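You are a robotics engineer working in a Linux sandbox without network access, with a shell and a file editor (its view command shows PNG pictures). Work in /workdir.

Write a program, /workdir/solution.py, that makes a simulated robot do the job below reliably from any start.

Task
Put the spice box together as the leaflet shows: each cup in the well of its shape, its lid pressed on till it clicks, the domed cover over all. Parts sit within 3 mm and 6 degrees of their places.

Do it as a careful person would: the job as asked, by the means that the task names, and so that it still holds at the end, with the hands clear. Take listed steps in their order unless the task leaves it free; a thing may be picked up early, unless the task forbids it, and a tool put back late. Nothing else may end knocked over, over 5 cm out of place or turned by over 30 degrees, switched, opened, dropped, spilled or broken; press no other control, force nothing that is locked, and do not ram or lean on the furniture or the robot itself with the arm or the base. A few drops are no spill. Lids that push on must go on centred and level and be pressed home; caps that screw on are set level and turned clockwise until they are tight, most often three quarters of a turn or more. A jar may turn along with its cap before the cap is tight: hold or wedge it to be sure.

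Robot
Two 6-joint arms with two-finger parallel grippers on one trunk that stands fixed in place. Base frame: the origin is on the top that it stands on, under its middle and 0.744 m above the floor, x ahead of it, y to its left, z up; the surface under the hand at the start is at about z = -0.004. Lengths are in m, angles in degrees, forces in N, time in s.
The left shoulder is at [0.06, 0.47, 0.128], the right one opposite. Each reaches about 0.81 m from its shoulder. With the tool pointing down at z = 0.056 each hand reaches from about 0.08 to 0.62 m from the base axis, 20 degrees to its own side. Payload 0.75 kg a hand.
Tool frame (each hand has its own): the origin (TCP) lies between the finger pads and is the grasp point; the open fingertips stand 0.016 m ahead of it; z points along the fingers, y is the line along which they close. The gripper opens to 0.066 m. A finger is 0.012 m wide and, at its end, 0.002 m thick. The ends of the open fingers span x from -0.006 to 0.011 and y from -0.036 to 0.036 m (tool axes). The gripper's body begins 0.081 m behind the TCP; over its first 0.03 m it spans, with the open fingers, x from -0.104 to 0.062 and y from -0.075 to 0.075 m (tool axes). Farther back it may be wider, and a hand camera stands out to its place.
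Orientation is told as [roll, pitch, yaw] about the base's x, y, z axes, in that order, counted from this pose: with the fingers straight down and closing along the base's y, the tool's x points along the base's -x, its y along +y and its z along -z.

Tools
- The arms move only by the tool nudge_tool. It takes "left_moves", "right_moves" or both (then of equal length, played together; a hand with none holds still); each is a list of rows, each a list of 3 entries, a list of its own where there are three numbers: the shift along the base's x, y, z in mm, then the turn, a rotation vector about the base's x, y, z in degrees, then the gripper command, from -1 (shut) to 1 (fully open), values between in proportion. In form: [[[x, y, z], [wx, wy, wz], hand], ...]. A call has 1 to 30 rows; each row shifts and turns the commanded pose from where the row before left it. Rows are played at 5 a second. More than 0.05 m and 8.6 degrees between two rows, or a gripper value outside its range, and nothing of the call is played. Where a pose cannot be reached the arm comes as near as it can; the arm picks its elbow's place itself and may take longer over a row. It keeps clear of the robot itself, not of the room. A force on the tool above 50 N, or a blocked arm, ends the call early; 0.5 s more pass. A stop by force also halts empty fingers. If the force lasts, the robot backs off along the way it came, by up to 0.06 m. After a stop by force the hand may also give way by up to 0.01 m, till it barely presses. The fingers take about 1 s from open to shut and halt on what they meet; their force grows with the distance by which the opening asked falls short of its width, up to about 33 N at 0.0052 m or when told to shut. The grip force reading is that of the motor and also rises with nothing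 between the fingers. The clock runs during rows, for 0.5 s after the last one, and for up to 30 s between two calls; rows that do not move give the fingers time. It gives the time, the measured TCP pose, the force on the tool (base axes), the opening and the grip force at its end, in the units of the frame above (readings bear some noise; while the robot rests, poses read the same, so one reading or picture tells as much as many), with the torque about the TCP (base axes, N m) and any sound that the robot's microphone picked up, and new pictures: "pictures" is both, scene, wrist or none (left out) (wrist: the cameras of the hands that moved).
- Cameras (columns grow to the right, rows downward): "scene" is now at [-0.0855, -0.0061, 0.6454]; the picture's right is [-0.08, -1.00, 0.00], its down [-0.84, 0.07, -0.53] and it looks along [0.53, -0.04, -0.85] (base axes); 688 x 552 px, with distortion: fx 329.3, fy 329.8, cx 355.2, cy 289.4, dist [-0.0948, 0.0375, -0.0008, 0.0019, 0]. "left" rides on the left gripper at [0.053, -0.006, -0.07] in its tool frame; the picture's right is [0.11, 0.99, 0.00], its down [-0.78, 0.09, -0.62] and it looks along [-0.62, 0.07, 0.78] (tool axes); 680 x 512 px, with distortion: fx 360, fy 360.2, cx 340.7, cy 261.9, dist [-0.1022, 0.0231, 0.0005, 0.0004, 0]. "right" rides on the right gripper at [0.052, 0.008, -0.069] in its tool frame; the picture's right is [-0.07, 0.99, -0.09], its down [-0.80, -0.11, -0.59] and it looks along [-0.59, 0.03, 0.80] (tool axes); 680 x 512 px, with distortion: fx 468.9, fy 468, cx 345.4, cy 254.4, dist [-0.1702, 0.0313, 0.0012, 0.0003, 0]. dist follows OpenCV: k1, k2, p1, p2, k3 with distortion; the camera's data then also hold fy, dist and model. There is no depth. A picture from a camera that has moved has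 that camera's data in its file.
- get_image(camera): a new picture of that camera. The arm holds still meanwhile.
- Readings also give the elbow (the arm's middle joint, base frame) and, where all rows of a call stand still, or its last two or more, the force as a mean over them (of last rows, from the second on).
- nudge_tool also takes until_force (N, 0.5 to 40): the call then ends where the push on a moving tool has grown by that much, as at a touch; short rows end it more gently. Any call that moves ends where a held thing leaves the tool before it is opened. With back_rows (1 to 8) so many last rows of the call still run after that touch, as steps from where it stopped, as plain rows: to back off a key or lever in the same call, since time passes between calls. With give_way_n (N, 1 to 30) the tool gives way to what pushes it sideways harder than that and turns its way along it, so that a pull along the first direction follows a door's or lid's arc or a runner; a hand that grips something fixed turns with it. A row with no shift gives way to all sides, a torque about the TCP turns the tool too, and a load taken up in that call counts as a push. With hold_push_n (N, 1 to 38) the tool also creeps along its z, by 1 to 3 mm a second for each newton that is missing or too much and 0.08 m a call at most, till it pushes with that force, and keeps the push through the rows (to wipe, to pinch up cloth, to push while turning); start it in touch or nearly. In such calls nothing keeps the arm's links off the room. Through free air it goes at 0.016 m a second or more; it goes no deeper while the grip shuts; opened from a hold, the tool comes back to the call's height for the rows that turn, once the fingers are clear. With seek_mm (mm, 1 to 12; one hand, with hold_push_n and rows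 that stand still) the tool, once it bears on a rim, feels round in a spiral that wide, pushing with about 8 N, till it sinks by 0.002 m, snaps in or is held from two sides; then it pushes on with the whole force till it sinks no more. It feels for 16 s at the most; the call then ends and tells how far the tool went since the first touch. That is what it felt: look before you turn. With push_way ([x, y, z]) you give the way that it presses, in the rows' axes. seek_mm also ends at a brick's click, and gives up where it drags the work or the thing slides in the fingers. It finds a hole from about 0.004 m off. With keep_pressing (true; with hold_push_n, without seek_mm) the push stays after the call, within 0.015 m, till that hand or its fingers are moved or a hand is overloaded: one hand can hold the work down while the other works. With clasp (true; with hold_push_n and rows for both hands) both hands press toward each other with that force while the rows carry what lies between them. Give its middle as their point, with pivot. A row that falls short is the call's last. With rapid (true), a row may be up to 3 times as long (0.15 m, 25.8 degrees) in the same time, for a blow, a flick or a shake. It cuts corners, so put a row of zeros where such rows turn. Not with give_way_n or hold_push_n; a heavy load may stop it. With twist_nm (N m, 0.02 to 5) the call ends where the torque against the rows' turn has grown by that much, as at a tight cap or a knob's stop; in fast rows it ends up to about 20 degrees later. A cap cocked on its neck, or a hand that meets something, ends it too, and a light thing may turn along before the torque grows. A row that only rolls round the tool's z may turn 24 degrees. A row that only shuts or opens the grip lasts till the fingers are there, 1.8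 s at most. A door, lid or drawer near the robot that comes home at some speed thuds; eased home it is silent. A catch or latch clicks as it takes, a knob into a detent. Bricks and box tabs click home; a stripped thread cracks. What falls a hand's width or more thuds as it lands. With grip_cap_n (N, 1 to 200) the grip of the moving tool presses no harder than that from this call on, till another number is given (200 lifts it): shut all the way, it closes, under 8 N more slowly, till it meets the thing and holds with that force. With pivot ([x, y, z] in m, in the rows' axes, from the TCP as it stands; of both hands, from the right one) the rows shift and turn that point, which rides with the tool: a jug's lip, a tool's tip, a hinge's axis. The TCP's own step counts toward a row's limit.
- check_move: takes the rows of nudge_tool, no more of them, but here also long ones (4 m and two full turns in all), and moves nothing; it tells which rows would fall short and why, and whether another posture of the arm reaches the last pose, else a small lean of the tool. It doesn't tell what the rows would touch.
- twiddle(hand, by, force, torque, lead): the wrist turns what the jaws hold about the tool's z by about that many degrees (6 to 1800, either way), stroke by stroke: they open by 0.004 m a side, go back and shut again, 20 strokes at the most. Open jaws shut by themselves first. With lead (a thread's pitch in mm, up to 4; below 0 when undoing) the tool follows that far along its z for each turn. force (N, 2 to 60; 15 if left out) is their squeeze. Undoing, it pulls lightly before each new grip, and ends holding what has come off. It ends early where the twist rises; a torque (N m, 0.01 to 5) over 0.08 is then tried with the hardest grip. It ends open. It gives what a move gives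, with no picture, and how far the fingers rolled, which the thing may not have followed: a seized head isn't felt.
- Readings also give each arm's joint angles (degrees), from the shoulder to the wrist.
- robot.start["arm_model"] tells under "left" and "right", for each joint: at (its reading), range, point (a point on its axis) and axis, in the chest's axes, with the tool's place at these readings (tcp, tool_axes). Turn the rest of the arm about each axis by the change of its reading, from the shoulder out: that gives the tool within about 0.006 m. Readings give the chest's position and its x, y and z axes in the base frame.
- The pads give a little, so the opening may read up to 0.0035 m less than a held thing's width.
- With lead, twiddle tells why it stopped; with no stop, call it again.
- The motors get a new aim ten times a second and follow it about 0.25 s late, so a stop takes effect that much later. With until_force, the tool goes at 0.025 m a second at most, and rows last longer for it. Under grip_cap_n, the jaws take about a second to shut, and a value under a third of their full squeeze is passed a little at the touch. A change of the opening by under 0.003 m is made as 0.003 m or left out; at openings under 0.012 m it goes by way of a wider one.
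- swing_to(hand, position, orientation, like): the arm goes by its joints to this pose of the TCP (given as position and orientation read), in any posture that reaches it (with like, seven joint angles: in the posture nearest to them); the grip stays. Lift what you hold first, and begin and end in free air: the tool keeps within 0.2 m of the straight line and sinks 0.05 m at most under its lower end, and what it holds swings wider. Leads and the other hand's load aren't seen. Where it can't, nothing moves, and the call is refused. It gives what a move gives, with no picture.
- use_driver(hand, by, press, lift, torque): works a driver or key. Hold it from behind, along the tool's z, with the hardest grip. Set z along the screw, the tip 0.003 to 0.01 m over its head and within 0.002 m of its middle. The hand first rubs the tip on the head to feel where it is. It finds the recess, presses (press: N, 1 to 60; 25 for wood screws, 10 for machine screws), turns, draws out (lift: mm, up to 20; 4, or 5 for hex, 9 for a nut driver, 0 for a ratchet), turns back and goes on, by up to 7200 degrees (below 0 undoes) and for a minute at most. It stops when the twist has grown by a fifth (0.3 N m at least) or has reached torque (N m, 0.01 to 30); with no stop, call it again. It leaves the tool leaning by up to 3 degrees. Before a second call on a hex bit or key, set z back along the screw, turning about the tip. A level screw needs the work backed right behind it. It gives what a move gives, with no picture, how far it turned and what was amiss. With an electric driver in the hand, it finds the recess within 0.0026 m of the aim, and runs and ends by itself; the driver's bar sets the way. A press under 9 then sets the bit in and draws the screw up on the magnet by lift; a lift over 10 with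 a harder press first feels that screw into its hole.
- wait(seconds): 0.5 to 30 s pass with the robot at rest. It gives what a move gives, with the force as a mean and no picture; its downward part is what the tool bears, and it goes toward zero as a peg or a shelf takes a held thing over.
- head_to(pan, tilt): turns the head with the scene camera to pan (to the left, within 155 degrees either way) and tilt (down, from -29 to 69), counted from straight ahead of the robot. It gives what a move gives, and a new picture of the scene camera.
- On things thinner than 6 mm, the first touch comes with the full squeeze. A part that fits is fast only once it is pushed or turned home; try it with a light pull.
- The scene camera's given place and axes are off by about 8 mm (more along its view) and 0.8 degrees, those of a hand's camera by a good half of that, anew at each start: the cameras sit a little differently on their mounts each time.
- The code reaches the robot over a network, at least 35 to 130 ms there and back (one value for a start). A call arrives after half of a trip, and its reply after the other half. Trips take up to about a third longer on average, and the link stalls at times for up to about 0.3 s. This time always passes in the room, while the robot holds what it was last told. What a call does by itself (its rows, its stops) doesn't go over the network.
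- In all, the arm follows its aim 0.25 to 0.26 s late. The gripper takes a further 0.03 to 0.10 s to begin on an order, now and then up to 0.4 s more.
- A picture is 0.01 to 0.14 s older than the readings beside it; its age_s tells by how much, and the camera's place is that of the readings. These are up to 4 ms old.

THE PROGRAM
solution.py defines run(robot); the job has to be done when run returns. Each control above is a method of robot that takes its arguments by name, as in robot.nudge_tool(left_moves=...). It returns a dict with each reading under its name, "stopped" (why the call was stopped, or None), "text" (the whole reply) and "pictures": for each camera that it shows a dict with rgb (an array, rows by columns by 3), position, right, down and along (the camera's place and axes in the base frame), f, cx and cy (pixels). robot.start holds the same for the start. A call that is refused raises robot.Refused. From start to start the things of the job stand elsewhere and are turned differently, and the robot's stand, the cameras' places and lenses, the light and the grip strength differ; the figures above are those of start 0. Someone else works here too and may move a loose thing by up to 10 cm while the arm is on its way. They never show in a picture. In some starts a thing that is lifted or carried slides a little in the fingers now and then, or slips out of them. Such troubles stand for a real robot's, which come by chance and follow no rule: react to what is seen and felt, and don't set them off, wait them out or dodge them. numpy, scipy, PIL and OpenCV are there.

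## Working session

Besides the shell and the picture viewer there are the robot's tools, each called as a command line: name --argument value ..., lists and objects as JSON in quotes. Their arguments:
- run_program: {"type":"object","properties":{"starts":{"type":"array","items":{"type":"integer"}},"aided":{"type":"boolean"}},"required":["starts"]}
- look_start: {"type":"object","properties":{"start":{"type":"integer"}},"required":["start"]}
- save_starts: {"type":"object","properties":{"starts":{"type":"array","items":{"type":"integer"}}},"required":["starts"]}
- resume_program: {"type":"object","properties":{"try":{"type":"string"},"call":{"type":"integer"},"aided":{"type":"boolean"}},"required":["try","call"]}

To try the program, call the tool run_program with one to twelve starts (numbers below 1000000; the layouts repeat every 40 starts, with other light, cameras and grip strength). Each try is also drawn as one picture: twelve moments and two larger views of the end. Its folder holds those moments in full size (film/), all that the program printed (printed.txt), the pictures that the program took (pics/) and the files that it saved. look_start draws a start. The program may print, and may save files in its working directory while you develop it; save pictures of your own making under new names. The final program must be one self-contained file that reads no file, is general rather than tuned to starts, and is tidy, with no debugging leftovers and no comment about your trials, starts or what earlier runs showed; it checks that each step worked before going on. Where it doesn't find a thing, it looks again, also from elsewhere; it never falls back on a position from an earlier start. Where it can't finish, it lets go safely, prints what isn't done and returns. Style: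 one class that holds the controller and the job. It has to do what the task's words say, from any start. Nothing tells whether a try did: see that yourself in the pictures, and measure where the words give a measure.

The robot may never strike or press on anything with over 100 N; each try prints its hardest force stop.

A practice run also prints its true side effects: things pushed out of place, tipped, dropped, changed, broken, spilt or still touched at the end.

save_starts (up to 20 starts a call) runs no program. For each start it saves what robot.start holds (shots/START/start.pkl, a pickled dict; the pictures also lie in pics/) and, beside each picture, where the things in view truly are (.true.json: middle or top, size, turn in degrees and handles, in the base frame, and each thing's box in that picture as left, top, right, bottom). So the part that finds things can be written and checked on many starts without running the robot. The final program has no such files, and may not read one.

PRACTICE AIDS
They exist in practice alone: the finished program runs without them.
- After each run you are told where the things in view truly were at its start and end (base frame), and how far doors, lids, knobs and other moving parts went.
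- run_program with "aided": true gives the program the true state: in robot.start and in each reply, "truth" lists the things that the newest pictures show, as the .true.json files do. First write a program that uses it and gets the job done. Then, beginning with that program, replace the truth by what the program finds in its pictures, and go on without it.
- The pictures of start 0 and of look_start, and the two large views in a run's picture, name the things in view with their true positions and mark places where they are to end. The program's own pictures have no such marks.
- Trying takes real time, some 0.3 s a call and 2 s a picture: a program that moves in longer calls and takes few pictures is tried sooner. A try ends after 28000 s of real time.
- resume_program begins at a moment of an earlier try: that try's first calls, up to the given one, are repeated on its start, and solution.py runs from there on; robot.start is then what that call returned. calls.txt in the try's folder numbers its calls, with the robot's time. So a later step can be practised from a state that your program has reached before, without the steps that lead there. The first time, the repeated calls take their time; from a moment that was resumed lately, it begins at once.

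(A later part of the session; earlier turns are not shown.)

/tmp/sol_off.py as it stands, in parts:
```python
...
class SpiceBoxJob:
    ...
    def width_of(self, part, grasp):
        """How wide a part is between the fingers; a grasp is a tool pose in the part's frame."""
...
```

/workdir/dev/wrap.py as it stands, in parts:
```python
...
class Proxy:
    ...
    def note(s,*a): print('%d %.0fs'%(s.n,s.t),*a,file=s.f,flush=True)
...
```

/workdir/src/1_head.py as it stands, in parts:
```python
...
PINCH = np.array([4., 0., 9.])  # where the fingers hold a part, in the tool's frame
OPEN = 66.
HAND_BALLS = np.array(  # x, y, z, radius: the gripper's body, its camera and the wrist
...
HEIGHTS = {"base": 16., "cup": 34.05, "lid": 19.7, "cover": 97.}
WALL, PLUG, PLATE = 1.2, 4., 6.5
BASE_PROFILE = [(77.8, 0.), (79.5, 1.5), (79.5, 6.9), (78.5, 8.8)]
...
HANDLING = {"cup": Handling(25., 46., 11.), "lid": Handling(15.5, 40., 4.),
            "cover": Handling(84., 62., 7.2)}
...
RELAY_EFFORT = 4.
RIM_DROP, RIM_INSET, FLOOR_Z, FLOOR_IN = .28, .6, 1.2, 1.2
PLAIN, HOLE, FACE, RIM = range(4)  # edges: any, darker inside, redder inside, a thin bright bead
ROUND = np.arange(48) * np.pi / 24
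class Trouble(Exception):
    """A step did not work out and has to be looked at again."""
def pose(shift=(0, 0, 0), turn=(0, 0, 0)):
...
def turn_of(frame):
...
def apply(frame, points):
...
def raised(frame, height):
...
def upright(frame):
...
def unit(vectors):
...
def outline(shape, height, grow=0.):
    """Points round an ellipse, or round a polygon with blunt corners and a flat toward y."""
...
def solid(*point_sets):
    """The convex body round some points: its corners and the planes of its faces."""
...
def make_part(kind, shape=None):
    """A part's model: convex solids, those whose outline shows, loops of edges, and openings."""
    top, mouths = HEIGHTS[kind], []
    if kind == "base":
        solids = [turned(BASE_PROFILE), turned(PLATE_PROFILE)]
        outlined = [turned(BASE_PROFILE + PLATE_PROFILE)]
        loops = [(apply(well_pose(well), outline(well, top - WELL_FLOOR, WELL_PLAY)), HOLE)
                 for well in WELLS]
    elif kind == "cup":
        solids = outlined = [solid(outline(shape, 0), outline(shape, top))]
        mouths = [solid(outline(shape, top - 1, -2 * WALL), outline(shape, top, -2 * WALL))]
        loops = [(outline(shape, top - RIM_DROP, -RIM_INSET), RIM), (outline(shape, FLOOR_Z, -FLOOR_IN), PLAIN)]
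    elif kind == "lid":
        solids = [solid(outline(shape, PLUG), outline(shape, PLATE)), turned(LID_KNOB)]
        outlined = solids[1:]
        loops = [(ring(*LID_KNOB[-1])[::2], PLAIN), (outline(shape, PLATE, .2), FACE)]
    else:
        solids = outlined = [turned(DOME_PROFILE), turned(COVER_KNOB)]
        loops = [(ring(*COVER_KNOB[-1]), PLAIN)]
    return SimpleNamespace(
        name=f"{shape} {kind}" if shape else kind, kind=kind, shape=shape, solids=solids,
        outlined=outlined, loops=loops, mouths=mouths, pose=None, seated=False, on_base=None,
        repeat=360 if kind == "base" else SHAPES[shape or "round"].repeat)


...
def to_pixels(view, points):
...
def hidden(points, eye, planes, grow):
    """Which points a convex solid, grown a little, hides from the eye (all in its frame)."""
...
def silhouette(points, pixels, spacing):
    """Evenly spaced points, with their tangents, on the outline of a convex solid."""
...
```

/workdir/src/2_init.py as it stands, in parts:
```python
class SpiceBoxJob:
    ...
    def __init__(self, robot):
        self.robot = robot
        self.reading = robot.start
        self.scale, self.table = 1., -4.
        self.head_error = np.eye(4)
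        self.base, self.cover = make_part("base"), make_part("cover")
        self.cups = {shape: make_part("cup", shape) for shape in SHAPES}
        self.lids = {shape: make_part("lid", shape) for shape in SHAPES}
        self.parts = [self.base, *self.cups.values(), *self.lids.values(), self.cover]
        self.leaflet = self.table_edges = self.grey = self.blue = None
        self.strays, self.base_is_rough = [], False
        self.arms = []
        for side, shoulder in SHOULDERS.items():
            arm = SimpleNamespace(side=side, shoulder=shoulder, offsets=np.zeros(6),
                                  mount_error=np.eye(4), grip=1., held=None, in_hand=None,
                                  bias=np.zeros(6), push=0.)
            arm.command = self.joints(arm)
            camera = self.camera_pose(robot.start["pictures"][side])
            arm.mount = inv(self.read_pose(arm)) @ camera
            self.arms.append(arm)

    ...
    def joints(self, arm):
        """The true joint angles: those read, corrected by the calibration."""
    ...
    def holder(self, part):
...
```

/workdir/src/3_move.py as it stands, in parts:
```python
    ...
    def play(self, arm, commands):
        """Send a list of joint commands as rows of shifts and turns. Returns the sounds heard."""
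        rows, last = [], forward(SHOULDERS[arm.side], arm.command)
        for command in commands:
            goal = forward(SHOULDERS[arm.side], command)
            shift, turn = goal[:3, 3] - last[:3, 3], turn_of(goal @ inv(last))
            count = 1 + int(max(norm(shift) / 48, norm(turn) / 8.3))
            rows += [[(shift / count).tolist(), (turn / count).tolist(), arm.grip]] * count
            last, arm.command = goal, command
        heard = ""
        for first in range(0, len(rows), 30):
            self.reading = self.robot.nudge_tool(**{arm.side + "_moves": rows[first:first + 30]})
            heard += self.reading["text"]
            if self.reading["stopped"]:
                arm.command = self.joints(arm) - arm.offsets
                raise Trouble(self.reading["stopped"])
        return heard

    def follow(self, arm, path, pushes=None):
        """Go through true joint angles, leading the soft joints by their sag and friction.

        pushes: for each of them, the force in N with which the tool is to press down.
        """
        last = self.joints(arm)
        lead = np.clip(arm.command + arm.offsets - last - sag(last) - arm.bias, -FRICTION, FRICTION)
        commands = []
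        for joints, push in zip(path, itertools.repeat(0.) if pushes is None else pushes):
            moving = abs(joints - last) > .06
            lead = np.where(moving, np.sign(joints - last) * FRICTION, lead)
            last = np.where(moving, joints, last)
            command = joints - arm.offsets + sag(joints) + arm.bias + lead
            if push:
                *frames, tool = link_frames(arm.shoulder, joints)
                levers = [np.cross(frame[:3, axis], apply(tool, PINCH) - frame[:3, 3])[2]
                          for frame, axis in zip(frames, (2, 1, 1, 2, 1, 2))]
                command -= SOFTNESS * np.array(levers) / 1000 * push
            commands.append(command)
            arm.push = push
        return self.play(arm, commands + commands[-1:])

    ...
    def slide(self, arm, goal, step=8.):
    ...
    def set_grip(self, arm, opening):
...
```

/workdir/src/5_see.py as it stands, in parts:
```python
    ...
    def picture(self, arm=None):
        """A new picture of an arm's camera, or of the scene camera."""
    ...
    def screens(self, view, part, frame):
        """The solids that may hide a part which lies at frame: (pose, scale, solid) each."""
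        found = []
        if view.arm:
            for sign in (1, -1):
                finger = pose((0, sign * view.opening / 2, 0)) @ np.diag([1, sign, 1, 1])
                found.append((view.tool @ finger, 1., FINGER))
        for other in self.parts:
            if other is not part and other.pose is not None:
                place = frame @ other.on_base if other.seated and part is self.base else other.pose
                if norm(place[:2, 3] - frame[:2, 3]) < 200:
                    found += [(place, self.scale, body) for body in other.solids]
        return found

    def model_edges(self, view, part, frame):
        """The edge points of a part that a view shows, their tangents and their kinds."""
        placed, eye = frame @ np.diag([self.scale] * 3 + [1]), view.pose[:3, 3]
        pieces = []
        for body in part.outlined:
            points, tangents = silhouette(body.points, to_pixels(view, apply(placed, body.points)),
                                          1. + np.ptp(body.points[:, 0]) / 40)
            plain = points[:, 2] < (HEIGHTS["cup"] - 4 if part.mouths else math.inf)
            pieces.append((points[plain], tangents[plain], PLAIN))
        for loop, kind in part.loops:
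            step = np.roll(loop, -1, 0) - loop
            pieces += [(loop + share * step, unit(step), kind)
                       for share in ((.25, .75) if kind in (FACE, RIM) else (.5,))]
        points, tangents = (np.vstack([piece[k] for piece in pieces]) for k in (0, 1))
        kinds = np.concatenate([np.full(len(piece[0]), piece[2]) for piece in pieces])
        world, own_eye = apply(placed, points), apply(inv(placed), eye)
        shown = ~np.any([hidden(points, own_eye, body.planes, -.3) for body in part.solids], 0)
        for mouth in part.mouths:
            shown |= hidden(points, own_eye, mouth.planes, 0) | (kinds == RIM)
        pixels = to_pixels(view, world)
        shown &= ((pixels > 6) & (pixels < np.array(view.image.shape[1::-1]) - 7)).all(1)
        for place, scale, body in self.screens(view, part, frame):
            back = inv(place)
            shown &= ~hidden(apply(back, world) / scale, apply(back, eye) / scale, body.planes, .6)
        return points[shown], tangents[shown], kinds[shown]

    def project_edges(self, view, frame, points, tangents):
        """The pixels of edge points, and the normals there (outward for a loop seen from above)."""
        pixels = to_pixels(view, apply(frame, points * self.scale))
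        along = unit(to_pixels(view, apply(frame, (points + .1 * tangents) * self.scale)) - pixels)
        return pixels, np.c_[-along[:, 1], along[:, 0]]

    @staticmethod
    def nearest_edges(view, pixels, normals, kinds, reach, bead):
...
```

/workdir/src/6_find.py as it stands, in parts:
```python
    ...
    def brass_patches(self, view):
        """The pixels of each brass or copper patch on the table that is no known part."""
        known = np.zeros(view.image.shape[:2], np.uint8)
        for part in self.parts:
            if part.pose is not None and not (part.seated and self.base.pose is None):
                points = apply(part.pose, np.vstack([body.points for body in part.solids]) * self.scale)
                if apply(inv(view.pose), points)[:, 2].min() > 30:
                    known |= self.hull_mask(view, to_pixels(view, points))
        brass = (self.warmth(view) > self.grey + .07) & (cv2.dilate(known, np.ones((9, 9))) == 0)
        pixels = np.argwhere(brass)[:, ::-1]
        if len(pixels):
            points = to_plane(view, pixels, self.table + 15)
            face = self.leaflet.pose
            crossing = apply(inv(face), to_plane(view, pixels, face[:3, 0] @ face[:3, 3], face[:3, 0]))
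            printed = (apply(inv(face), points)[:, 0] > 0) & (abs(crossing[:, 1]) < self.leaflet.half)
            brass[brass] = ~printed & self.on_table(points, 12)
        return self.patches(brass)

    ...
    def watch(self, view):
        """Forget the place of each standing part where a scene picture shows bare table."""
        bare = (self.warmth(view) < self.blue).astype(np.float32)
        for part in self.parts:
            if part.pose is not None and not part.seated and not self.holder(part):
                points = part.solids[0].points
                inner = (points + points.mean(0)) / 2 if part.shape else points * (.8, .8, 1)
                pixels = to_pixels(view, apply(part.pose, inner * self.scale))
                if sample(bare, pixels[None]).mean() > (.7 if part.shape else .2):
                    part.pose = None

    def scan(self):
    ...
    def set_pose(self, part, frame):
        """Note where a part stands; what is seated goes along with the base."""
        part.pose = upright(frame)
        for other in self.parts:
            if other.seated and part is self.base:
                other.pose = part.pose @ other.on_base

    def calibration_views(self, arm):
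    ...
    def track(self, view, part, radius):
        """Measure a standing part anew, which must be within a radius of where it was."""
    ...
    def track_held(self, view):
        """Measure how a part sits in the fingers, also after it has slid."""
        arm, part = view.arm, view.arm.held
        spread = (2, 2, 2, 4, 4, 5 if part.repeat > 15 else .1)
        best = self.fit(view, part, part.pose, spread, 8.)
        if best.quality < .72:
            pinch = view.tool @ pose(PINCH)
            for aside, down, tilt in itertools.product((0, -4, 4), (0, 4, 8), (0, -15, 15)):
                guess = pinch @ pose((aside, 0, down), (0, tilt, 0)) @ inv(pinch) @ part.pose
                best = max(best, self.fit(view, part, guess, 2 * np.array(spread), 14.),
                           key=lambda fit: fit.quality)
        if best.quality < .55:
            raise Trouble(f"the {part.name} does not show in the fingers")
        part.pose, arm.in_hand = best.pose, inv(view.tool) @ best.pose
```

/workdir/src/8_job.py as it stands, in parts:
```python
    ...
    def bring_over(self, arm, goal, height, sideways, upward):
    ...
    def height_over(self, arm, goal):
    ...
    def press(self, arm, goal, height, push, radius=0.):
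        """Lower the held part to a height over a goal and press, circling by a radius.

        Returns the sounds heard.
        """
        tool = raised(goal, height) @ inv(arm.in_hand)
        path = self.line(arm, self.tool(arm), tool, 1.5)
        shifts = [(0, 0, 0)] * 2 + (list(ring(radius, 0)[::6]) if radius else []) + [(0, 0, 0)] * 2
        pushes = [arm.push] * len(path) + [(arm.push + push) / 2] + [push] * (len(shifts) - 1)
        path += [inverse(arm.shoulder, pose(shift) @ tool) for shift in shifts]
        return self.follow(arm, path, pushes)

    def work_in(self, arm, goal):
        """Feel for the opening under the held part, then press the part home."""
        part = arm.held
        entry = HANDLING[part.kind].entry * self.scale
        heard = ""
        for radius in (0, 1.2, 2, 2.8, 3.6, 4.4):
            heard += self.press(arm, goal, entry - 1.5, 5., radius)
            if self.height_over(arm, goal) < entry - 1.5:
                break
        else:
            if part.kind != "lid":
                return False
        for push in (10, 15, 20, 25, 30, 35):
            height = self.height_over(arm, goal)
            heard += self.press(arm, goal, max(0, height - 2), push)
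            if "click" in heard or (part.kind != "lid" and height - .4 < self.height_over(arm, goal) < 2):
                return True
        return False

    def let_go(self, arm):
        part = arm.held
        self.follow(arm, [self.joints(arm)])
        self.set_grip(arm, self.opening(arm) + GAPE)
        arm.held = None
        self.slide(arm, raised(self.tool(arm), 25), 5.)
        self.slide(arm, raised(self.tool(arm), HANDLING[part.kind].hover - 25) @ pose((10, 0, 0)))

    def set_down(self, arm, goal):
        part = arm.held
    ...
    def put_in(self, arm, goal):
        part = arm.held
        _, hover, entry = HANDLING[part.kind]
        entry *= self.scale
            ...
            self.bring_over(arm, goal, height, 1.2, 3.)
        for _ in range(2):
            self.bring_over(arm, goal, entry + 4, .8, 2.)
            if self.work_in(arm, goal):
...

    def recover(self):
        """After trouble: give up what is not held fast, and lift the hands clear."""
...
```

View /workdir/start0/pics/000_scene.png

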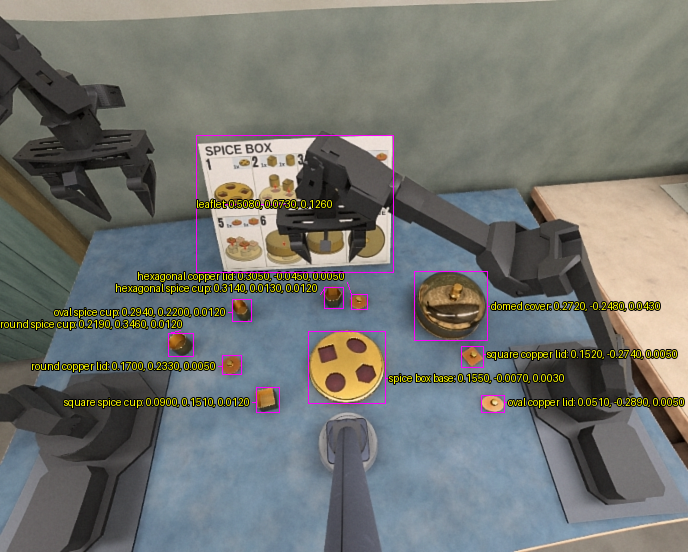

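```bash
cd /workdir && grep -v -E "settle|let_go|take |put_in [lr]|recover|adjust" runs/012_start6/notes.txt | sed -E 's/ +/ /g' | head -90
```

```text
71 142s PLAN square cup left e0.1 lean-0 final [312.1 231.4] [278.8 14.1] 0.2s
74 147s track square cup q0.91/186 [0.1 0.4 0.2] [ 0. -0. -0.2] z0.2
76 149s track square cup q0.84/171 [ 0.2 0. -0.1] [-0. -0. 0.1] z0.0
80 153s held 28 q0.75/112 [0.4 0.6 0.9] [ 0.1 -0.1 -0.6] pinch [3.4 0.5 8.4] w32.9
83 158s held 1 q0.89/134 [-0.1 0.2 -2.9] [ 0.2 -0.4 0.1] pinch [ 3.7 0.4 11.3] w32.9
83 158s track base q0.98/80 [-0.1 0.3 0.3] [-0. -0.1 -0.1] z0.3
87 162s held 1 q0.82/124 [0.1 0. 0.3] [ 0. -0.1 0. ] pinch [ 3.6 0.4 11. ] w32.9
87 162s track base q0.99/70 [-0.2 0. 0.6] [-0.1 -0.1 0.1] z0.8
91 167s press 5.0 0 [ 0.7 -0.6 8.9] [-0.1 0. 0. ] F [ 1.1 -2. 6.8]
92 169s press 10 [ 0.5 -0.4 5.2] [-0.1 -0.2 -0.1] F [-2.3 6.3 9.1]
93 171s press 15 [ 0.3 -0.3 4.4] [-0.1 -0.1 -0.1] F [-0.4 0.4 16.5]
94 173s press 20 [ 0.2 -0.1 1. ] [ 0.1 -0.1 0.3] F [ 3.6 -7.9 20.7]
95 174s press 25 [ 0.3 -0.1 -0.6] [ 0.1 -0.1 0.2] F [-3.6 8.9 22.1]
96 176s press 30 [ 0.3 -0.3 -0.6] [-0.2 -0.2 0.1] F [ 5.4 -11.8 19.6]
102 183s track base q0.98/94 [ 0. 0.3 -0.4] [ 0.1 -0.1 0.1] z0.4
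102 183s seated square cup 0.815028901734104 [0.1 1.1 0.3] [ 2.7 -0.6 -0.7]
103 183s PLAN round cup left e0.1 lean-0 final [239.3 283.7] [225.5 50.7] 0.2s
106 188s track round cup q0.83/160 [-0.3 0.5 0.8] [ 0. 0.1 -0. ] z-0.2
108 190s track round cup q0.82/160 [0. 0.3 0. ] [-0. 0. 0.] z-0.2
114 196s held 28 q0.85/140 [0.1 0.2 0.9] [ 0.1 0. -0. ] pinch [ 5. 0.5 10.3] w38.4
117 201s held 1 q0.92/152 [-0.3 0.1 0.2] [-0.1 -0.1 -0. ] pinch [ 5.3 0.2 10.1] w38.4
117 201s track base q0.99/120 [-0. -0.4 -0.1] [-0.1 -0.1 -0. ] z0.3
119 203s held 1 q0.87/145 [0.2 0.1 0.1] [-0.1 0.3 -0. ] pinch [ 5.3 0.6 10. ] w38.4
119 203s track base q0.94/117 [ 0.1 0.1 -0.1] [-0.2 -0.1 0. ] z0.2
122 208s press 5.0 0 [ 0.3 -0.1 9.4] [-0.1 -0.1 -0.1] F [ 0.3 -2.5 11.1]
123 210s press 10 [-0. -0.1 7.3] [-0.1 -0.1 -0.2] F [ 0.4 2.7 12.5]
124 212s press 15 [ 0. -0.1 5.9] [-0. -0.1 0.2] F [ 2.5 -3.3 18.6]
125 214s press 20 [ 0.1 -0.3 4.6] [-0.1 -0.1 -0. ] F [ 1.4 -3.6 22.8]
126 215s press 25 [-0. 0.2 -0.4] [ 0.1 -0.1 -0.1] F [ 0.5 2. 20.7]
127 217s press 30 [-0.6 1. -6.2] [ 0.6 0.2 -0.1] F [ 2.6 -4.9 22.2]
128 220s press 35 [-0.5 0.9 -6.3] [ 0. 0. -0.1] F [ 6. -15. 16.5]
134 228s track base q0.96/155 [-0. -0.3 -0.4] [-0.3 -0.1 0. ] z-0.2
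134 228s seated round cup 0.7 [ 0.9 -0.2 2.5] [ 1.4 -1.2 0. ]
135 228s PLAN oval cup right e2.4 lean-12 final [417.7 -24.6] [242.6 -38.8] 0.2s
141 243s track oval cup q0.79/146 [-0.2 0.4 -0. ] [ 0. 0.1 -1.4] z-1.9
143 245s track oval cup q0.76/140 [-0.1 0. 0.4] [0. 0.3 0. ] z-1.4
149 251s held 1 q0.83/133 [-0.7 0.5 -0.2] [1.9 1.7 0.8] pinch [ 5.5 -0.1 6.9] w30.1
153 261s held 28 q0.80/126 [ 1.2 -1.4 -0.4] [-2. -0. 2.9] pinch [ 4.4 -0.8 7. ] w30.1
153 261s track base q0.94/64 [0.5 0.5 0. ] [0. 0.1 0.3] z-0.2
155 264s held 1 q0.75/119 [-0.8 -1.3 -0.1] [-3.3 0.5 -0.5] pinch [ 4.9 -0.7 7.3] w30.1
155 264s track base q0.97/57 [-0.1 0.2 -0.1] [0.1 0.3 0.1] z-0.3
158 268s press 5.0 0 [0.1 0.2 9.7] [0.1 0.2 0.1] F [ 3.8 4.8 10.4]
159 272s press 5.0 1.2 [ 0.7 -4.1 6.5] [-0.8 -0. -0.1] F [ -4.7 -12. 3.7]
160 274s press 10 [ 1.3 -3.3 4.5] [-0.7 -0.1 0.1] F [ -5.8 -13.2 12.5]
161 276s press 15 [ 1.2 -3.3 1.8] [-0.6 -0.2 0.2] F [ 3. 1.6 18.5]
162 278s press 20 [ 1.4 -2.9 0.2] [-0.2 -0.3 0.1] F [ 0.4 -1.7 22.8]
163 280s press 25 [ 1.2 -2.9 -1.5] [-0.6 -0.1 0.2] F [-0.6 -4.1 24.6]
164 282s press 30 [ 1.4 -2.9 -1.7] [-0.4 -0.5 0.2] F [-2.2 -3.4 16.2]
170 290s track base q0.89/119 [-0.2 -0.4 0.1] [ 0. 0.2 -0.6] z-0.3
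170 290s seated oval cup 0.5963855421686747 [ 0.2 -0.6 4.3] [ -5. 1.4 -11.4]
170 290s !! put_in the oval cup does not sit in its place
174 293s PLAN oval cup right e0.2 lean-0 final [243.2 -38.1] [242.5 -38.5] 0.2s
177 297s track oval cup q0.72/112 [ 1.2 -3.9 0.3] [ 0.1 -0.1 -2.1] z5.0
179 299s track oval cup q0.63/100 [0.1 0.3 0.3] [ 0. -0.1 -0.1] z5.2
182 302s held 28 q0.83/115 [ 4.8 -2.5 -1. ] [-6. -7. 9.1] pinch [ 3.7 -2.2 9.3] w31.0
185 306s held 28 q0.84/128 [-4.9 4.9 2.7] [ 5.9 5.9 -9.7] pinch [6.4 0.3 7.4] w30.1
185 306s track base q0.38/24 [-2.3 -2.5 -0.2] [-0. 0. -0.3] z-0.5
185 306s !! put_in the base is not where it was
194 321s track base q0.98/178 [-1.3 0.3 0.2] [-0.1 -0. -0.2] z0.2
194 321s PLAN oval cup right e0.4 lean-1 final [ 223.3 -470.1] [235.4 -44.3] 0.0s
198 331s held 1 q0.88/135 [ 0.1 0.1 -0. ] [0.6 0.6 1. ] pinch [6.1 0.1 7.4] w30.1
198 331s track base q0.97/62 [-0.1 0.1 -0.4] [ 0. 0. -0.1] z-0.2
200 332s held 1 q0.87/132 [ 0.2 -0.3 0.1] [-0.3 0.1 -0.1] pinch [ 5.9 -0.1 7.4] w30.1
200 332s track base q0.87/48 [ 0.3 -0. -0. ] [-0. 0.1 -0.1] z-0.2
203 337s press 5.0 0 [0.3 0.3 9.5] [ 0. -0.1 0.2] F [1.2 1.9 9.7]
204 340s press 5.0 1.2 [ 0.2 -0.1 8.2] [-0.2 -0. -0.3] F [-2.8 -9.9 3.3]
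205 342s press 10 [-0. 0.5 6.5] [-0.1 -0. 0.1] F [ 0.2 -0.9 15.6]
206 344s press 15 [-0. 0.2 5.1] [-0.1 -0. 0.1] F [ 2.5 5.2 18.9]
207 346s press 20 [0.4 0.5 3.7] [ 0. -0.1 0.2] F [ 1.7 2.2 22.1]
208 348s press 25 [-0.1 0.3 -0.2] [-0.1 -0.1 -0.3] F [ 1.4 2. 22.3]
209 350s press 30 [-0.8 -0.1 -4.7] [-0.2 0.1 0.1] F [ 1.8 6.2 22.8]
210 352s press 35 [-0.8 -0.1 -4.9] [-0.1 0.1 0.1] F [ 1. 6.1 14.5]
216 359s track base q0.85/89 [-0.2 0. -0.1] [ 0.1 0.2 -0.1] z-0.3
216 359s seated oval cup 0.673202614379085 [-4.7 -1.2 -3.4] [-2.5 7.4 -0. ]
216 359s !! put_in the oval cup does not sit in its place
220 362s PLAN oval cup right e0.2 lean-0 final [235.4 -44.2] [235.1 -44.2] 0.2s
223 366s track oval cup q0.67/104 [-0. -0.1 -1.5] [-0.1 -0.1 -1.4] z3.2
225 368s track oval cup q0.66/103 [ 0.1 -0.5 0.5] [ 0.1 -0.1 2.9] z3.7
228 371s held 1 q0.73/94 [ 2.5 -1.6 1.1] [-2.8 -5.6 -1.5] pinch [ 4.4 -0.9 6.8] w30.1
231 374s held 28 q0.81/125 [-2.1 2.2 2. ] [3.1 2.9 0. ] pinch [5.3 0.2 5.1] w30.1
231 374s track base q0.56/37 [-1.4 -4.1 -1.4] [ 0. -0.1 1.3] z-1.7
231 374s !! put_in the base is not where it was
236 383s real 305
```

```bash
cd /workdir && python3 - <<'EOF'
import re
def sub(f,a,b,n=1):
    s=open(f).read(); assert s.count(a)>=1,(f,a); open(f,'w').write(s.replace(a,b) if n==0 else s.replace(a,b,n))
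H='src/1_head.py'
sub(H,"RIM_DROP, RIM_INSET, FLOOR_Z, FLOOR_IN = .28, .6, 1.2, 1.2\n","")
sub(H,"loops = [(outline(shape, top - RIM_DROP, -RIM_INSET), RIM), (outline(shape, FLOOR_Z, -FLOOR_IN), PLAIN)]",
      "loops = [(outline(shape, top - .25, -WALL / 2), RIM), (outline(shape, FLOOR, -WALL), PLAIN)]")
sub(H,"WALL, PLUG, PLATE = 1.2, 4., 6.5","WALL, FLOOR, PLUG, PLATE = 1.2, 1.6, 4., 6.5  # a cup's wall and floor, a lid's plug and plate")
sub(H,"OPEN = 66.","TIPS = np.array([4., 0., 16.])\nOPEN = 66.")
sub(H,"""pose=None, seated=False, on_base=None,
""","""pose=None, seated=kind == "base",
        on_base=np.eye(4),
""")
S='src/5_see.py'
s=open(S).read()
a=s.index("        for other in self.parts:\n            if other is not part and other.pose"); b=s.index("    def project_edges")
s=s[:a]+'''        for other in self.parts:
            joined = part.seated and other.seated
            place = frame @ inv(part.on_base) @ other.on_base if joined else other.pose
            if other is not part and place is not None and norm((place - frame)[:2, 3]) < 200:
                found += [(place, self.scale, body) for body in other.solids]
        return found

    def own_edges(self, view, part, frame):
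        """The edge points of a part that a view shows, their tangents and their kinds."""
        placed, eye = frame @ np.diag([self.scale] * 3 + [1]), view.pose[:3, 3]
        top, pieces = HEIGHTS[part.kind], []
        for body in part.outlined:
            points, tangents = silhouette(body.points, to_pixels(view, apply(placed, body.points)),
                                          1. + np.ptp(body.points[:, 0]) / 40)
            plain = points[:, 2] < (top - 4 if part.mouth else math.inf)
            pieces.append((points[plain], tangents[plain], PLAIN))
        for loop, kind in part.loops:
            step = np.roll(loop, -1, 0) - loop
            pieces += [(loop + share * step, unit(step), kind)
                       for share in ((.25, .75) if kind in (FACE, RIM) else (.5,))]
        points, tangents = (np.vstack([piece[k] for piece in pieces]) for k in (0, 1))
        kinds = np.concatenate([np.full(len(piece[0]), piece[2]) for piece in pieces])
        pixels, own_eye = to_pixels(view, apply(placed, points)), apply(inv(placed), eye)
        shown = ~np.any([hidden(points, own_eye, body.planes, -.3) for body in part.solids], 0)
        exits = points  # where the lines of sight leave the part
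        if part.mouth:
            inside = hidden(points, own_eye, part.mouth.planes, 0)
            shown |= inside | (kinds == RIM)
            sights = own_eye - points
            exits = points + sights * (inside * (top - points[:, 2]) / sights[:, 2])[:, None]
        shown &= ((pixels > 6) & (pixels < np.array(view.image.shape[1::-1]) - 7)).all(1)
        for place, scale, body in self.screens(view, part, frame):
            local = inv(place) @ placed
            shown[shown] = ~hidden(apply(local, exits[shown]) / scale, apply(local, own_eye) / scale,
                                   body.planes, .6)
        return points[shown], tangents[shown], kinds[shown]

    def model_edges(self, view, part, frame):
        """A part's own edges; the base's come with those of all that is seated on it."""
        if part is not self.base:
            return self.own_edges(view, part, frame)
        pieces = []
        for other in self.parts:
            if other.seated:
                points, tangents, kinds = self.own_edges(view, other, frame @ other.on_base)
                pieces.append((apply(other.on_base, points * self.scale) / self.scale,
                               tangents @ other.on_base[:3, :3].T, kinds))
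        return [np.concatenate(column) for column in zip(*pieces)]

'''+s[b:]
open(S,'w').write(s)
sub(H,"top, mouths = HEIGHTS[kind], []","top, mouth = HEIGHTS[kind], None")
sub(H,"mouths = [solid(outline(shape, top - 1, -2 * WALL), outline(shape, top, -2 * WALL))]","mouth = solid(outline(shape, top - 1, -2 * WALL), outline(shape, top, -2 * WALL))")
sub(H,"mouths=mouths","mouth=mouth")
sub(H,"loops of edges, and openings.","loops of edges, and its mouth.")
F='src/6_find.py'
sub(F,"if part.pose is not None and not (part.seated and self.base.pose is None):","if part.pose is not None:")
sub(F,'''            if part.pose is not None and not part.seated and not self.holder(part):
''','''            standing = part is self.base or not (part.seated or self.holder(part))
            if standing and part.pose is not None:
''')
sub(F,'''(.7 if part.shape else .2):
                    part.pose = None''','''(.7 if part.shape else .2):
                    self.set_pose(part, None)''')
sub(F,'''        """Note where a part stands; what is seated goes along with the base."""
        part.pose = upright(frame)
        for other in self.parts:
            if other.seated and part is self.base:
                other.pose = part.pose @ other.on_base
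''','''        """Note where a part stands, or None if it is lost; what is seated goes with the base."""
        part.pose = None if frame is None else upright(frame)
        for other in self.parts[1:]:
            if other.seated and part is self.base:
                other.pose = None if frame is None else part.pose @ other.on_base
''')
sub(F,'''            part.pose = None
            raise Trouble(f"the {part.name} is not where it was")''','''            self.set_pose(part, None)
            raise Trouble(f"the {part.name} is not where it was")''')
sub(F,'''        if best.quality < .72:
            pinch = view.tool @ pose(PINCH)
''','''        if best.quality < .78:
            pinch, wanted = view.tool @ pose(PINCH), best.quality + .05
''')
sub(F,'''                best = max(best, self.fit(view, part, guess, 2 * np.array(spread), 14.),
                           key=lambda fit: fit.quality)
''','''                fit = self.fit(view, part, guess, 2 * np.array(spread), 14.)
                if fit.quality > max(wanted, best.quality):
                    best = fit
''')
J='src/8_job.py'
s=open(J).read()
a=s.index("    def work_in"); b=s.index("    def let_go")
s=s[:a]+'''    def feel_in(self, arm, goal):
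        """Circle under a light push until the held part sinks into the opening below it."""
        entry = HANDLING[arm.held.kind].entry * self.scale
        for radius in (0, 1.2, 2, 2.8, 3.6, 4.4):
            self.press(arm, goal, entry - 1.5, 6., radius)
            if self.clicked or self.height_over(arm, goal) < entry - 1.5:
                return True
        return False

    def push_home(self, arm, goal, most):
        """Press harder and harder until there is a click, or nothing gives at the goal's height."""
        for push in range(10, most + 1, 5):
            height = self.height_over(arm, goal)
            self.press(arm, goal, max(0, height - 2), push)
            stalled = height - .4 < self.height_over(arm, goal) < 1.5
            if self.clicked or (stalled and arm.held not in self.lids.values()):
                return True
        return False

    def press_rim(self, arm, cup, goal):
        """Press a cup that stands in its well home, with the fingertips on its rim."""
        tool = pose(raised(goal, HEIGHTS["cup"] * self.scale)[:3, 3], turn_of(self.tool(arm)))
        arm.in_hand = pose(TIPS) @ inv(tool) @ goal
        self.set_grip(arm, self.width_of(cup, inv(arm.in_hand)) - 5)
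        height = max(0, cup.pose[2, 3] - goal[2, 3])
        self.bring_over(arm, goal, height + 5, .7, 2.)
        self.press(arm, goal, height, 5.)
        home = self.push_home(arm, goal, 35)
        self.rise(arm, cup)
        return home

    def rise(self, arm, part):
        """Draw the empty fingers off a part, to where their camera shows it."""
        self.follow(arm, [self.joints(arm)])
        self.slide(arm, raised(self.tool(arm), 25), 5.)
        self.slide(arm, raised(self.tool(arm), HANDLING[part.kind].hover - 25) @ pose((10, 0, 0)))
        self.set_grip(arm, OPEN)

'''+s[b:]
s=s.replace('''        self.slide(arm, raised(self.tool(arm), 25), 5.)
        self.slide(arm, raised(self.tool(arm), HANDLING[part.kind].hover - 25) @ pose((10, 0, 0)))

    def set_down''','''        self.rise(arm, part)

    def set_down''')
a=s.index("        for _ in range(2):\n            self.bring_over(arm, goal, entry + 4"); b=s.index("    def recover")
s=s[:a]+'''        self.clicked = False
        for _ in range(2):
            self.bring_over(arm, goal, entry + 4, .8, 2.)
            if self.feel_in(arm, goal) or part.kind == "lid":
                break
            self.bring_over(arm, goal, entry + 7, 3., 3.)
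            self.track_held(self.picture(arm))
        else:
            raise Trouble(f"the {part.name} does not go in")
        home = self.push_home(arm, goal, 15 if part.kind == "cup" else 35)
        part.pose = goal
        self.let_go(arm)
        off = self.seat_error(arm, part, on_base)
        if part.kind == "cup":
            home = self.press_rim(arm, part, self.base.pose @ on_base)
            off = self.seat_error(arm, part, on_base)
        self.note('  home', home)
        part.seated, part.on_base = True, on_base
        self.set_pose(self.base, self.base.pose)

    def seat_error(self, arm, part, on_base):
        view = self.picture(arm)
        if part is not self.cover:
            self.track(view, self.base, 6)
        fit = self.fit(view, part, self.base.pose @ on_base, (2, 2, 2, 3, 3, 4 if part.repeat > 15 else .1))
        off = inv(self.base.pose @ on_base) @ fit.pose
        self.note('  seated', part.name, '%.2f' % fit.quality, off[:3, 3], turn_of(off))
        part.pose = fit.pose
        return off

'''+s[b:]
s=s.replace("arm.held not in self.lids.values()",'not (arm.held and arm.held.kind == "lid")')
s=s.replace('''circling by a radius.

        Returns the sounds heard.
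        """''','''circling by a radius."""''').replace("        return self.follow(arm, path, pushes)","        self.follow(arm, path, pushes)")
open(J,'w').write(s)
M='src/3_move.py'
sub(M,'turns. Returns the sounds heard."""','turns."""')
sub(M,'        heard = ""\n','')
sub(M,'            heard += self.reading["text"]\n','            self.clicked |= "click" in self.reading["text"]\n')
sub(M,'        return heard\n','')
sub(M,'        return self.play(arm, commands','        self.play(arm, commands')
sub('src/2_init.py',"self.strays, self.base_is_rough = [], False","self.strays, self.base_is_rough, self.clicked = [], False, False")
EOF
cat > dev/ed.py <<'EOF'
def sub(f,a,b,n=1):
    f=F(f);s=open(f).read(); assert s.count(a)>=1,(f,a); open(f,'w').write(s.replace(a,b) if n==0 else s.replace(a,b,n))
def cut(f,a,b,new):
    f=F(f);s=open(f).read();i=s.index(a);j=s.index(b,i) if b else len(s);open(f,'w').write(s[:i]+new+s[j:])
def F(f):
    import glob;return glob.glob(f'/workdir/src/{f}_*.py')[0] if isinstance(f,int) else f
EOF
cat > dev/n.sh <<'EOF'
#!/bin/bash
# n.sh run [from] [to] : compact notes
awk -v a=${2:-0} -v b=${3:-99999} '$1>=a && $1<=b' /workdir/runs/$1/notes.txt | grep -v -E "${X:-settle|let_go|take [lr]|put_in [lr]|recover|adjust}" | sed -E 's/ +/ /g; s/\[ /[/g; s/ \]/]/g; s/^([0-9]+) [0-9]+s/\1/'
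EOF
chmod +x dev/n.sh; dev/mk.sh
```

```text
(no output)
```

run_program --starts '[6,9]' --aided true

```text
start 6: the program ran to its end; ended at 695 s after 430 calls; force stops 0; side effects: none; picture: runs/013_start6/film.png
truly, at the start (base frame, m): spice box base middle [0.232, 0.006, 0.006], turned -35.0 degrees; round spice cup middle [0.239, 0.284, 0.015], turned -23.0 degrees; square spice cup middle [0.312, 0.231, 0.015], turned 158.0 degrees; hexagonal spice cup middle [0.058, 0.147, 0.015], turned 103.0 degrees; oval spice cup middle [0.415, -0.025, 0.015], turned 26.0 degrees; domed cover middle [0.35, -0.286, 0.046], turned 85.0 degrees; round copper lid middle [0.069, -0.342, 0.008], turned -85.0 degrees; square copper lid middle [0.343, -0.144, 0.008], turned -118.0 degrees; hexagonal copper lid middle [0.2, -0.289, 0.008], turned -74.0 degrees; oval copper lid middle [0.118, 0.326, 0.008], turned -95.0 degrees; leaflet middle [0.559, -0.049, 0.132], turned -96.0 degrees
truly, at the end (base frame, m): spice box base middle [0.224, 0.0, 0.006], turned -36.0 degrees; round spice cup middle [0.217, 0.044, 0.021], turned -40.0 degrees; square spice cup middle [0.269, 0.007, 0.02], turned 144.0 degrees; hexagonal spice cup middle [0.179, -0.007, 0.02], turned 23.0 degrees; oval spice cup middle [0.231, -0.045, 0.02], turned -171.0 degrees; domed cover middle [0.35, -0.286, 0.046], turned 85.0 degrees; round copper lid middle [0.069, -0.342, 0.008], turned -85.0 degrees; square copper lid middle [0.267, 0.008, 0.046], turned -35.0 degrees; hexagonal copper lid middle [0.2, -0.289, 0.008], turned -74.0 degrees; oval copper lid middle [0.118, 0.326, 0.008], turned -95.0 degrees
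the base is not where it was
the base is not where it was
the base is not where it was
the base is not where it was
the base is not where it was
the round lid cannot be brought to its place
the round lid cannot be brought to its place
the round lid cannot be brought to its place
the round lid cannot be brought to its place
not done: ['round lid', 'oval lid', 'hexagonal lid', 'cover']

start 9: the program ran to its end; ended at 674 s after 407 calls; force stops 0; side effects: none; picture: runs/013_start9/film.png
truly, at the start (base frame, m): spice box base middle [0.216, 0.076, 0.002], turned -65.0 degrees; round spice cup middle [0.189, 0.21, 0.011], turned 110.0 degrees; square spice cup middle [0.241, 0.284, 0.011], turned 108.0 degrees; hexagonal spice cup middle [0.168, 0.355, 0.011], turned 102.0 degrees; oval spice cup middle [0.335, 0.283, 0.011], turned -84.0 degrees; domed cover middle [0.343, -0.283, 0.041], turned -162.0 degrees; round copper lid middle [0.283, -0.105, 0.003], turned -17.0 degrees; square copper lid middle [0.386, 0.052, 0.003], turned 20.0 degrees; hexagonal copper lid middle [0.217, -0.319, 0.003], turned 69.0 degrees; oval copper lid middle [0.362, 0.207, 0.003], turned 106.0 degrees; leaflet middle [0.594, -0.072, 0.122], turned -83.0 degrees
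truly, at the end (base frame, m): spice box base middle [0.216, 0.074, 0.001], turned -65.0 degrees; round spice cup middle [0.232, 0.116, 0.015], turned 103.0 degrees; square spice cup middle [0.258, 0.059, 0.015], turned 115.0 degrees; hexagonal spice cup middle [0.174, 0.089, 0.015], turned -126.0 degrees; oval spice cup middle [0.201, 0.032, 0.015], turned -21.0 degrees; domed cover middle [0.216, 0.073, 0.05], turned -122.0 degrees; round copper lid middle [0.232, 0.116, 0.038], turned -145.0 degrees; square copper lid middle [0.258, 0.059, 0.038], turned 25.0 degrees; oval copper lid middle [0.201, 0.032, 0.038], turned 160.0 degrees
not done: []
```

```bash
cd /workdir && X="settle|let_go|take [lr]|put_in [lr]|recover|adjust|track .* cup" dev/n.sh 013_start9 0 115; echo ...; grep -E "seated|home" runs/013_start9/notes.txt | sed -n 4,12p; dev/n.sh 013_start9 245
```

```text
71 PLAN square cup left e0.1 lean-0 final [239.2 284.2] [257.2 60.8] 0.2s
80 held 1 q0.90/123 [0.9 0.1 0.7] [0.5 -0.7 0.3] pinch [4.4 0. 10.6] w32.9
83 held 1 q0.84/115 [0.1 -0.1 -0.] [-0.2 0.6 -0.3] pinch [4.3 0.3 10.6] w32.9
83 track base q0.99/92 [0.6 -0.2 0.2] [0.1 -0.2 -0.2] z0.2
85 held 1 q0.91/125 [0.1 -0. 0.2] [0.2 -0. -0.1] pinch [4.2 0.4 10.4] w32.9
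85 track base q0.95/84 [0.1 -0.2 0.2] [0.1 -0.2 0.2] z0.3
88 press 6.0 0 [-0. -0.1 7.] [0.1 -0. 0.1] F [2.1 -1.9 8.9]
89 press 10 [-0.4 0.2 1.] [0.2 0.1 -0.] F [0.2 -0.3 8.7]
90 press 15 [-0.4 0.4 -0.1] [0. 0. 0.] F [1. -2.1 21.9]
97 track base q0.96/117 [-0.5 -0.1 -0.3] [0.2 -0.2 0.1] z0.1
97 seated square cup 0.80 [0. 0.4 0.3] [-0.1 0.2 -0.]
100 press 5.0 [0.1 0.3 0.9] [-0. 0. 0.] F [0.4 -2.3 13.7]
101 press 10 [0.3 0.3 0.9] [-0. -0.2 0.] F [-3.1 6.9 16.]
106 track base q1.00/119 [0.1 0.1 -0.1] [0.2 -0.2 -0.1] z-0.1
106 seated square cup 0.80 [0.1 0.9 0.2] [0.6 0.3 0.1]
106 home True
107 PLAN round cup left e0.1 lean-0 final [187.5 209.2] [230.5 117.9] 0.2s
...
136 229s   seated round cup 0.88 [ 0.6 -0.3  0.5] [-0.4 -0.1  0. ]
146 244s   seated round cup 0.93 [ 0.7 -0.6 -0.4] [-0.6  0.1 -0. ]
146 244s   home True
175 282s   seated oval cup 0.77 [-1.   0.6  4.3] [1.1 1.5 1.8]
189 307s   seated oval cup 0.88 [ 0.5 -0.2 -0.7] [-0.5  0.6  1.8]
189 307s   home True
216 349s   seated hexagonal cup 0.87 [-1.   0.8  2.6] [-0.2  0.1  0.2]
231 375s   seated hexagonal cup 0.89 [-0.5 -0.6 -2.3] [-1.4  0.2 -0.1]
231 375s   home False
246 held 28 q0.77/73 [-0.5 1.2 1.6] [1.1 -1.7 1.] pinch [5.2 0.2 5.7] w11.9
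246 track base q0.88/212 [-0.2 -0.1 0.1] [0.1 -0.2 0.1] z0.6
249 press 6.0 0 [0.9 -1.3 5.2] [-0.5 -0.2 0.1] F [1.8 -6.1 13.7]
250 press 6.0 1.2 [1.2 -1.2 5.2] [-0.5 -0.2 -0.] F [4.2 -10.3 4.6]
251 press 6.0 2 [-0.2 1. 3.3] [0. -0. -0.1] F [5.7 -9.8 3.5]
252 press 6.0 2.8 [-0.5 0.9 3.3] [-0. -0.1 -0.1] F [5.4 -8.7 3.1]
253 press 6.0 3.6 [0.1 -0.4 3.4] [0. -0.2 0.1] F [5.1 -10.2 2.9]
254 press 6.0 4.4 [-0.3 -0.2 3.4] [-0.3 -0. -0.] F [6.4 -10.4 2.5]
255 press 10 [0.3 -0.7 2.9] [0.1 -0. 0.1] F [-2.5 7.3 11.1]
256 TEXT ['heard: snap']
256 press 15 [0.5 0.1 1.9] [-0.1 -0.3 -0.1] F [0.5 -1.7 20.5]
257 press 20 [0.7 -0.2 2.] [0.1 -0.1 -0.4] F [-3.8 7.7 19.5]
258 press 25 [0.6 -0.3 1.9] [-0.2 -0.2 -0.1] F [0.9 -2.9 27.]
259 press 30 [0.6 -0.3 1.8] [-0.1 -0.3 -0.2] F [2.2 -1.7 30.2]
260 press 35 [0.6 -0.3 1.8] [-0.1 -0.3 -0.1] F [1.6 -4.7 35.5]
267 track base q0.85/251 [0.8 -1.1 -0.7] [0.3 -0.2 -0.2] z-0.0
267 seated square lid 0.94 [-0.6 0.6 1.] [0. -0.3 -0.5]
267 home False
268 PLAN round lid right e2.9 lean-12 final [283.8 -104.7] [231.2 116.9] 0.2s
273 track round lid q0.96/142 [0.2 -0. 0.8] [0.1 0. -0.] z0.2
275 track round lid q0.96/136 [0.3 0. -0.3] [0.1 0. -0.] z-0.1
278 held 1 q0.93/90 [0.2 -0.7 -0.1] [-0.1 -0.1 -0.] pinch [4.1 -0.3 8.7] w11.7
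281 held 1 q0.93/90 [0.7 0.2 -0.] [-0.1 -0.6 0.] pinch [4.2 0.3 8.7] w11.7
281 track base q0.86/300 [-0.2 0.1 -0.4] [0.1 0.1 -0.4] z-0.4
285 held 1 q0.93/91 [-0.4 -0.2 -0.4] [-0.1 0.4 -0.] pinch [4. 0. 9.1] w11.7
285 track base q0.86/231 [-0.4 -0.2 -0.] [0.2 0.2 -0.1] z-0.4
294 press 6.0 0 [-0. -2.1 1.9] [-0. 0. 0.2] F [-2.7 -3.4 -1.8]
295 press 10 [0.4 -1.3 1.7] [-0.1 0.1 -0.2] F [-2.5 -6.6 9.4]
296 press 15 [0.5 -1. 1.3] [-0.2 -0. 0.1] F [-1.5 -5.1 13.9]
297 TEXT ['heard: snap']
297 press 20 [-0.2 -1.4 -0.1] [-0.1 -0.1 0.] F [2.5 1.2 18.8]
298 press 25 [-0.2 -1.4 -0.1] [-0.3 0.1 -0.] F [3.6 7.2 22.3]
299 press 30 [-0.2 -1.5 -0.3] [-0.3 -0.1 0.2] F [2.8 8.5 27.3]
300 press 35 [-0.3 -1.7 -0.2] [-0.5 -0. 0.1] F [-6.6 -18.1 25.8]
307 track base q0.92/486 [-0.1 -0.9 0.1] [-0. -0. 0.2] z-0.3
307 seated round lid 0.88 [0.5 0.5 0.] [0.1 0.2 0.]
307 home False
308 PLAN oval lid left e0.9 lean-0 final [360.2 207.7] [200.2 31.2] 0.2s
313 track oval lid q0.98/158 [0.3 -0.4 -0.5] [0.1 -0.1 0.5] z0.8
315 track oval lid q0.98/158 [0.1 0.2 0.4] [0.1 -0.2 -0.1] z1.2
318 held 1 q0.96/85 [-0.2 0.3 0.9] [0.4 0.3 -0.3] pinch [4.3 0.5 6.8] w11.5
321 held 1 q0.83/76 [0.5 0.1 0.2] [0.1 -0.5 -0.] pinch [4. 0.8 6.6] w11.5
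321 track base q0.77/270 [0.2 -0.2 0.6] [0.1 -0. 0.1] z0.3
323 held 1 q0.87/77 [-0.9 -0.3 0.5] [-0.2 0.4 -1.] pinch [4.5 0.1 6.1] w11.5
323 track base q0.72/169 [0. 0. -0.5] [-0.1 -0. -0.1] z-0.2
327 press 6.0 0 [-0.6 -0. 3.3] [-0. 0.1 -0.] F [1.3 -2.9 10.1]
328 press 6.0 1.2 [-0.6 0.1 3.3] [-0.2 -0.1 0.1] F [4.2 -9.8 3.7]
329 press 6.0 2 [-0.6 -0.2 3.2] [0.2 0. 0.2] F [4.1 -9.8 4.3]
330 press 6.0 2.8 [-0.6 -0.3 3.2] [0.2 0.2 0.1] F [3.5 -10.1 3.4]
331 press 6.0 3.6 [-0.7 0.4 3.2] [0.2 0. -0.] F [3.8 -10.9 3.]
332 press 6.0 4.4 [-0.7 0.1 3.2] [-0.1 0. 0.1] F [4. -10.2 4.]
333 press 10 [-0.5 -0.2 3.1] [-0. 0.1 -0.] F [-1.2 6.9 12.7]
334 press 15 [-0.5 -0.1 2.9] [-0.1 -0. -0.1] F [-0.1 -0.9 17.3]
335 TEXT ['heard: snap']
335 press 20 [-0.7 0.4 1.9] [-0. 0.1 -0.3] F [-0.5 -3.3 23.5]
336 press 25 [-0.9 0.5 1.5] [0. 0. 0.] F [-2.7 2.9 25.4]
337 press 30 [-0.7 0.3 1.5] [-0.1 -0. 0.] F [-2.3 5. 28.6]
338 press 35 [-0.6 0.1 1.5] [-0. 0.1 -0.1] F [-4.2 12.5 29.1]
345 track base q0.87/384 [-0.2 0.3 0.3] [0. 0.2 0.2] z0.1
345 seated oval lid 0.88 [0. 0.1 0.7] [-0.1 -0.2 0.9]
345 home False
346 PLAN hexagonal lid right e2.0 lean-0 final [219.8 -318.4] [173.2 88.7] 0.2s
351 track hexagonal lid q0.95/146 [-0.2 0.6 0.1] [-0.2 -0.1 -0.2] z-1.5
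353 track hexagonal lid q0.95/150 [-0.3 -0.4 0.3] [-0.3 0.1 -0.2] z-1.2
356 held 1 q0.94/88 [-0.7 0.5 0.8] [-0.6 0.4 1.4] pinch [4.4 -0.2 7.3] w11.5
359 held 1 q0.91/90 [0.2 0. -0.2] [-0.3 -0.2 -0.6] pinch [4.4 -0. 7.5] w11.5
359 track base q0.87/327 [0.1 -0.3 -0.1] [0.2 0. -0.5] z0.0
361 held 1 q0.85/83 [-0. 0.6 0.7] [0.9 -0.2 0.5] pinch [4.7 0.1 6.8] w11.5
361 track base q0.81/241 [-0.2 0. 0.2] [0.2 0. 0.1] z0.2
364 press 6.0 0 [0.2 -0.5 2.] [0.1 0.1 -0.] F [0.5 2.2 1.2]
365 press 10 [0.2 0.1 1.9] [0.1 -0.1 -0.] F [-3.2 -15.5 11.7]
366 TEXT ['heard: snap']
366 press 15 [0.3 0.1 0.5] [0.1 -0.1 -0.1] F [2.9 7.3 18.8]
367 press 20 [0.4 0.4 0.5] [0.1 -0. -0.1] F [-2.2 -9.7 17.4]
368 press 25 [0.3 0. 0.3] [0.5 -0.2 -0.1] F [2.8 10.3 17.9]
369 press 30 [0.2 -0.1 0.3] [0.3 -0.2 -0.] F [-2.9 -13.8 23.3]
370 press 35 [0.2 -0.1 0.2] [0.3 -0.1 -0.] F [-2.7 -17. 25.7]
377 track base q0.87/523 [0.1 0.1 -0.2] [0.2 0.1 0.7] z0.0
377 seated hexagonal lid 0.88 [0.1 0.5 -0.1] [-0.1 0.6 -1.7]
377 home False
378 PLAN cover right e1.0 lean12 final [347.9 -288.1] [215.5 73.3] 0.2s
381 track cover q0.88/150 [-2.7 6.4 0.9] [0.1 0.2 0.] z0.9
383 track cover q0.81/130 [-0.2 -0.3 0.6] [0.1 0.2 -0.] z1.4
387 held 1 q0.85/116 [-0.1 0.7 -0.3] [0.3 -0. 0.] pinch [3.8 -0.3 10.3] w21.8
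390 held 1 q0.89/122 [-0.3 0.2 0.3] [0. 0.1 0.] pinch [3.7 0. 10.] w21.8
393 held 1 q0.86/116 [0.3 -0.5 -0.4] [-0.1 -0. 0.] pinch [4.1 -0.3 10.3] w21.8
397 press 6.0 0 [-0.8 -1.9 1.3] [-0.4 0.1 0.1] F [4.2 13.7 -2.3]
398 press 10 [-0.5 -1.1 0.9] [-0.1 -0. 0.] F [3.1 9.5 10.4]
405 seated cover 0.89 [-1. 0.4 0.9] [0.3 -0. -0.]
405 home True
407 real 574
```

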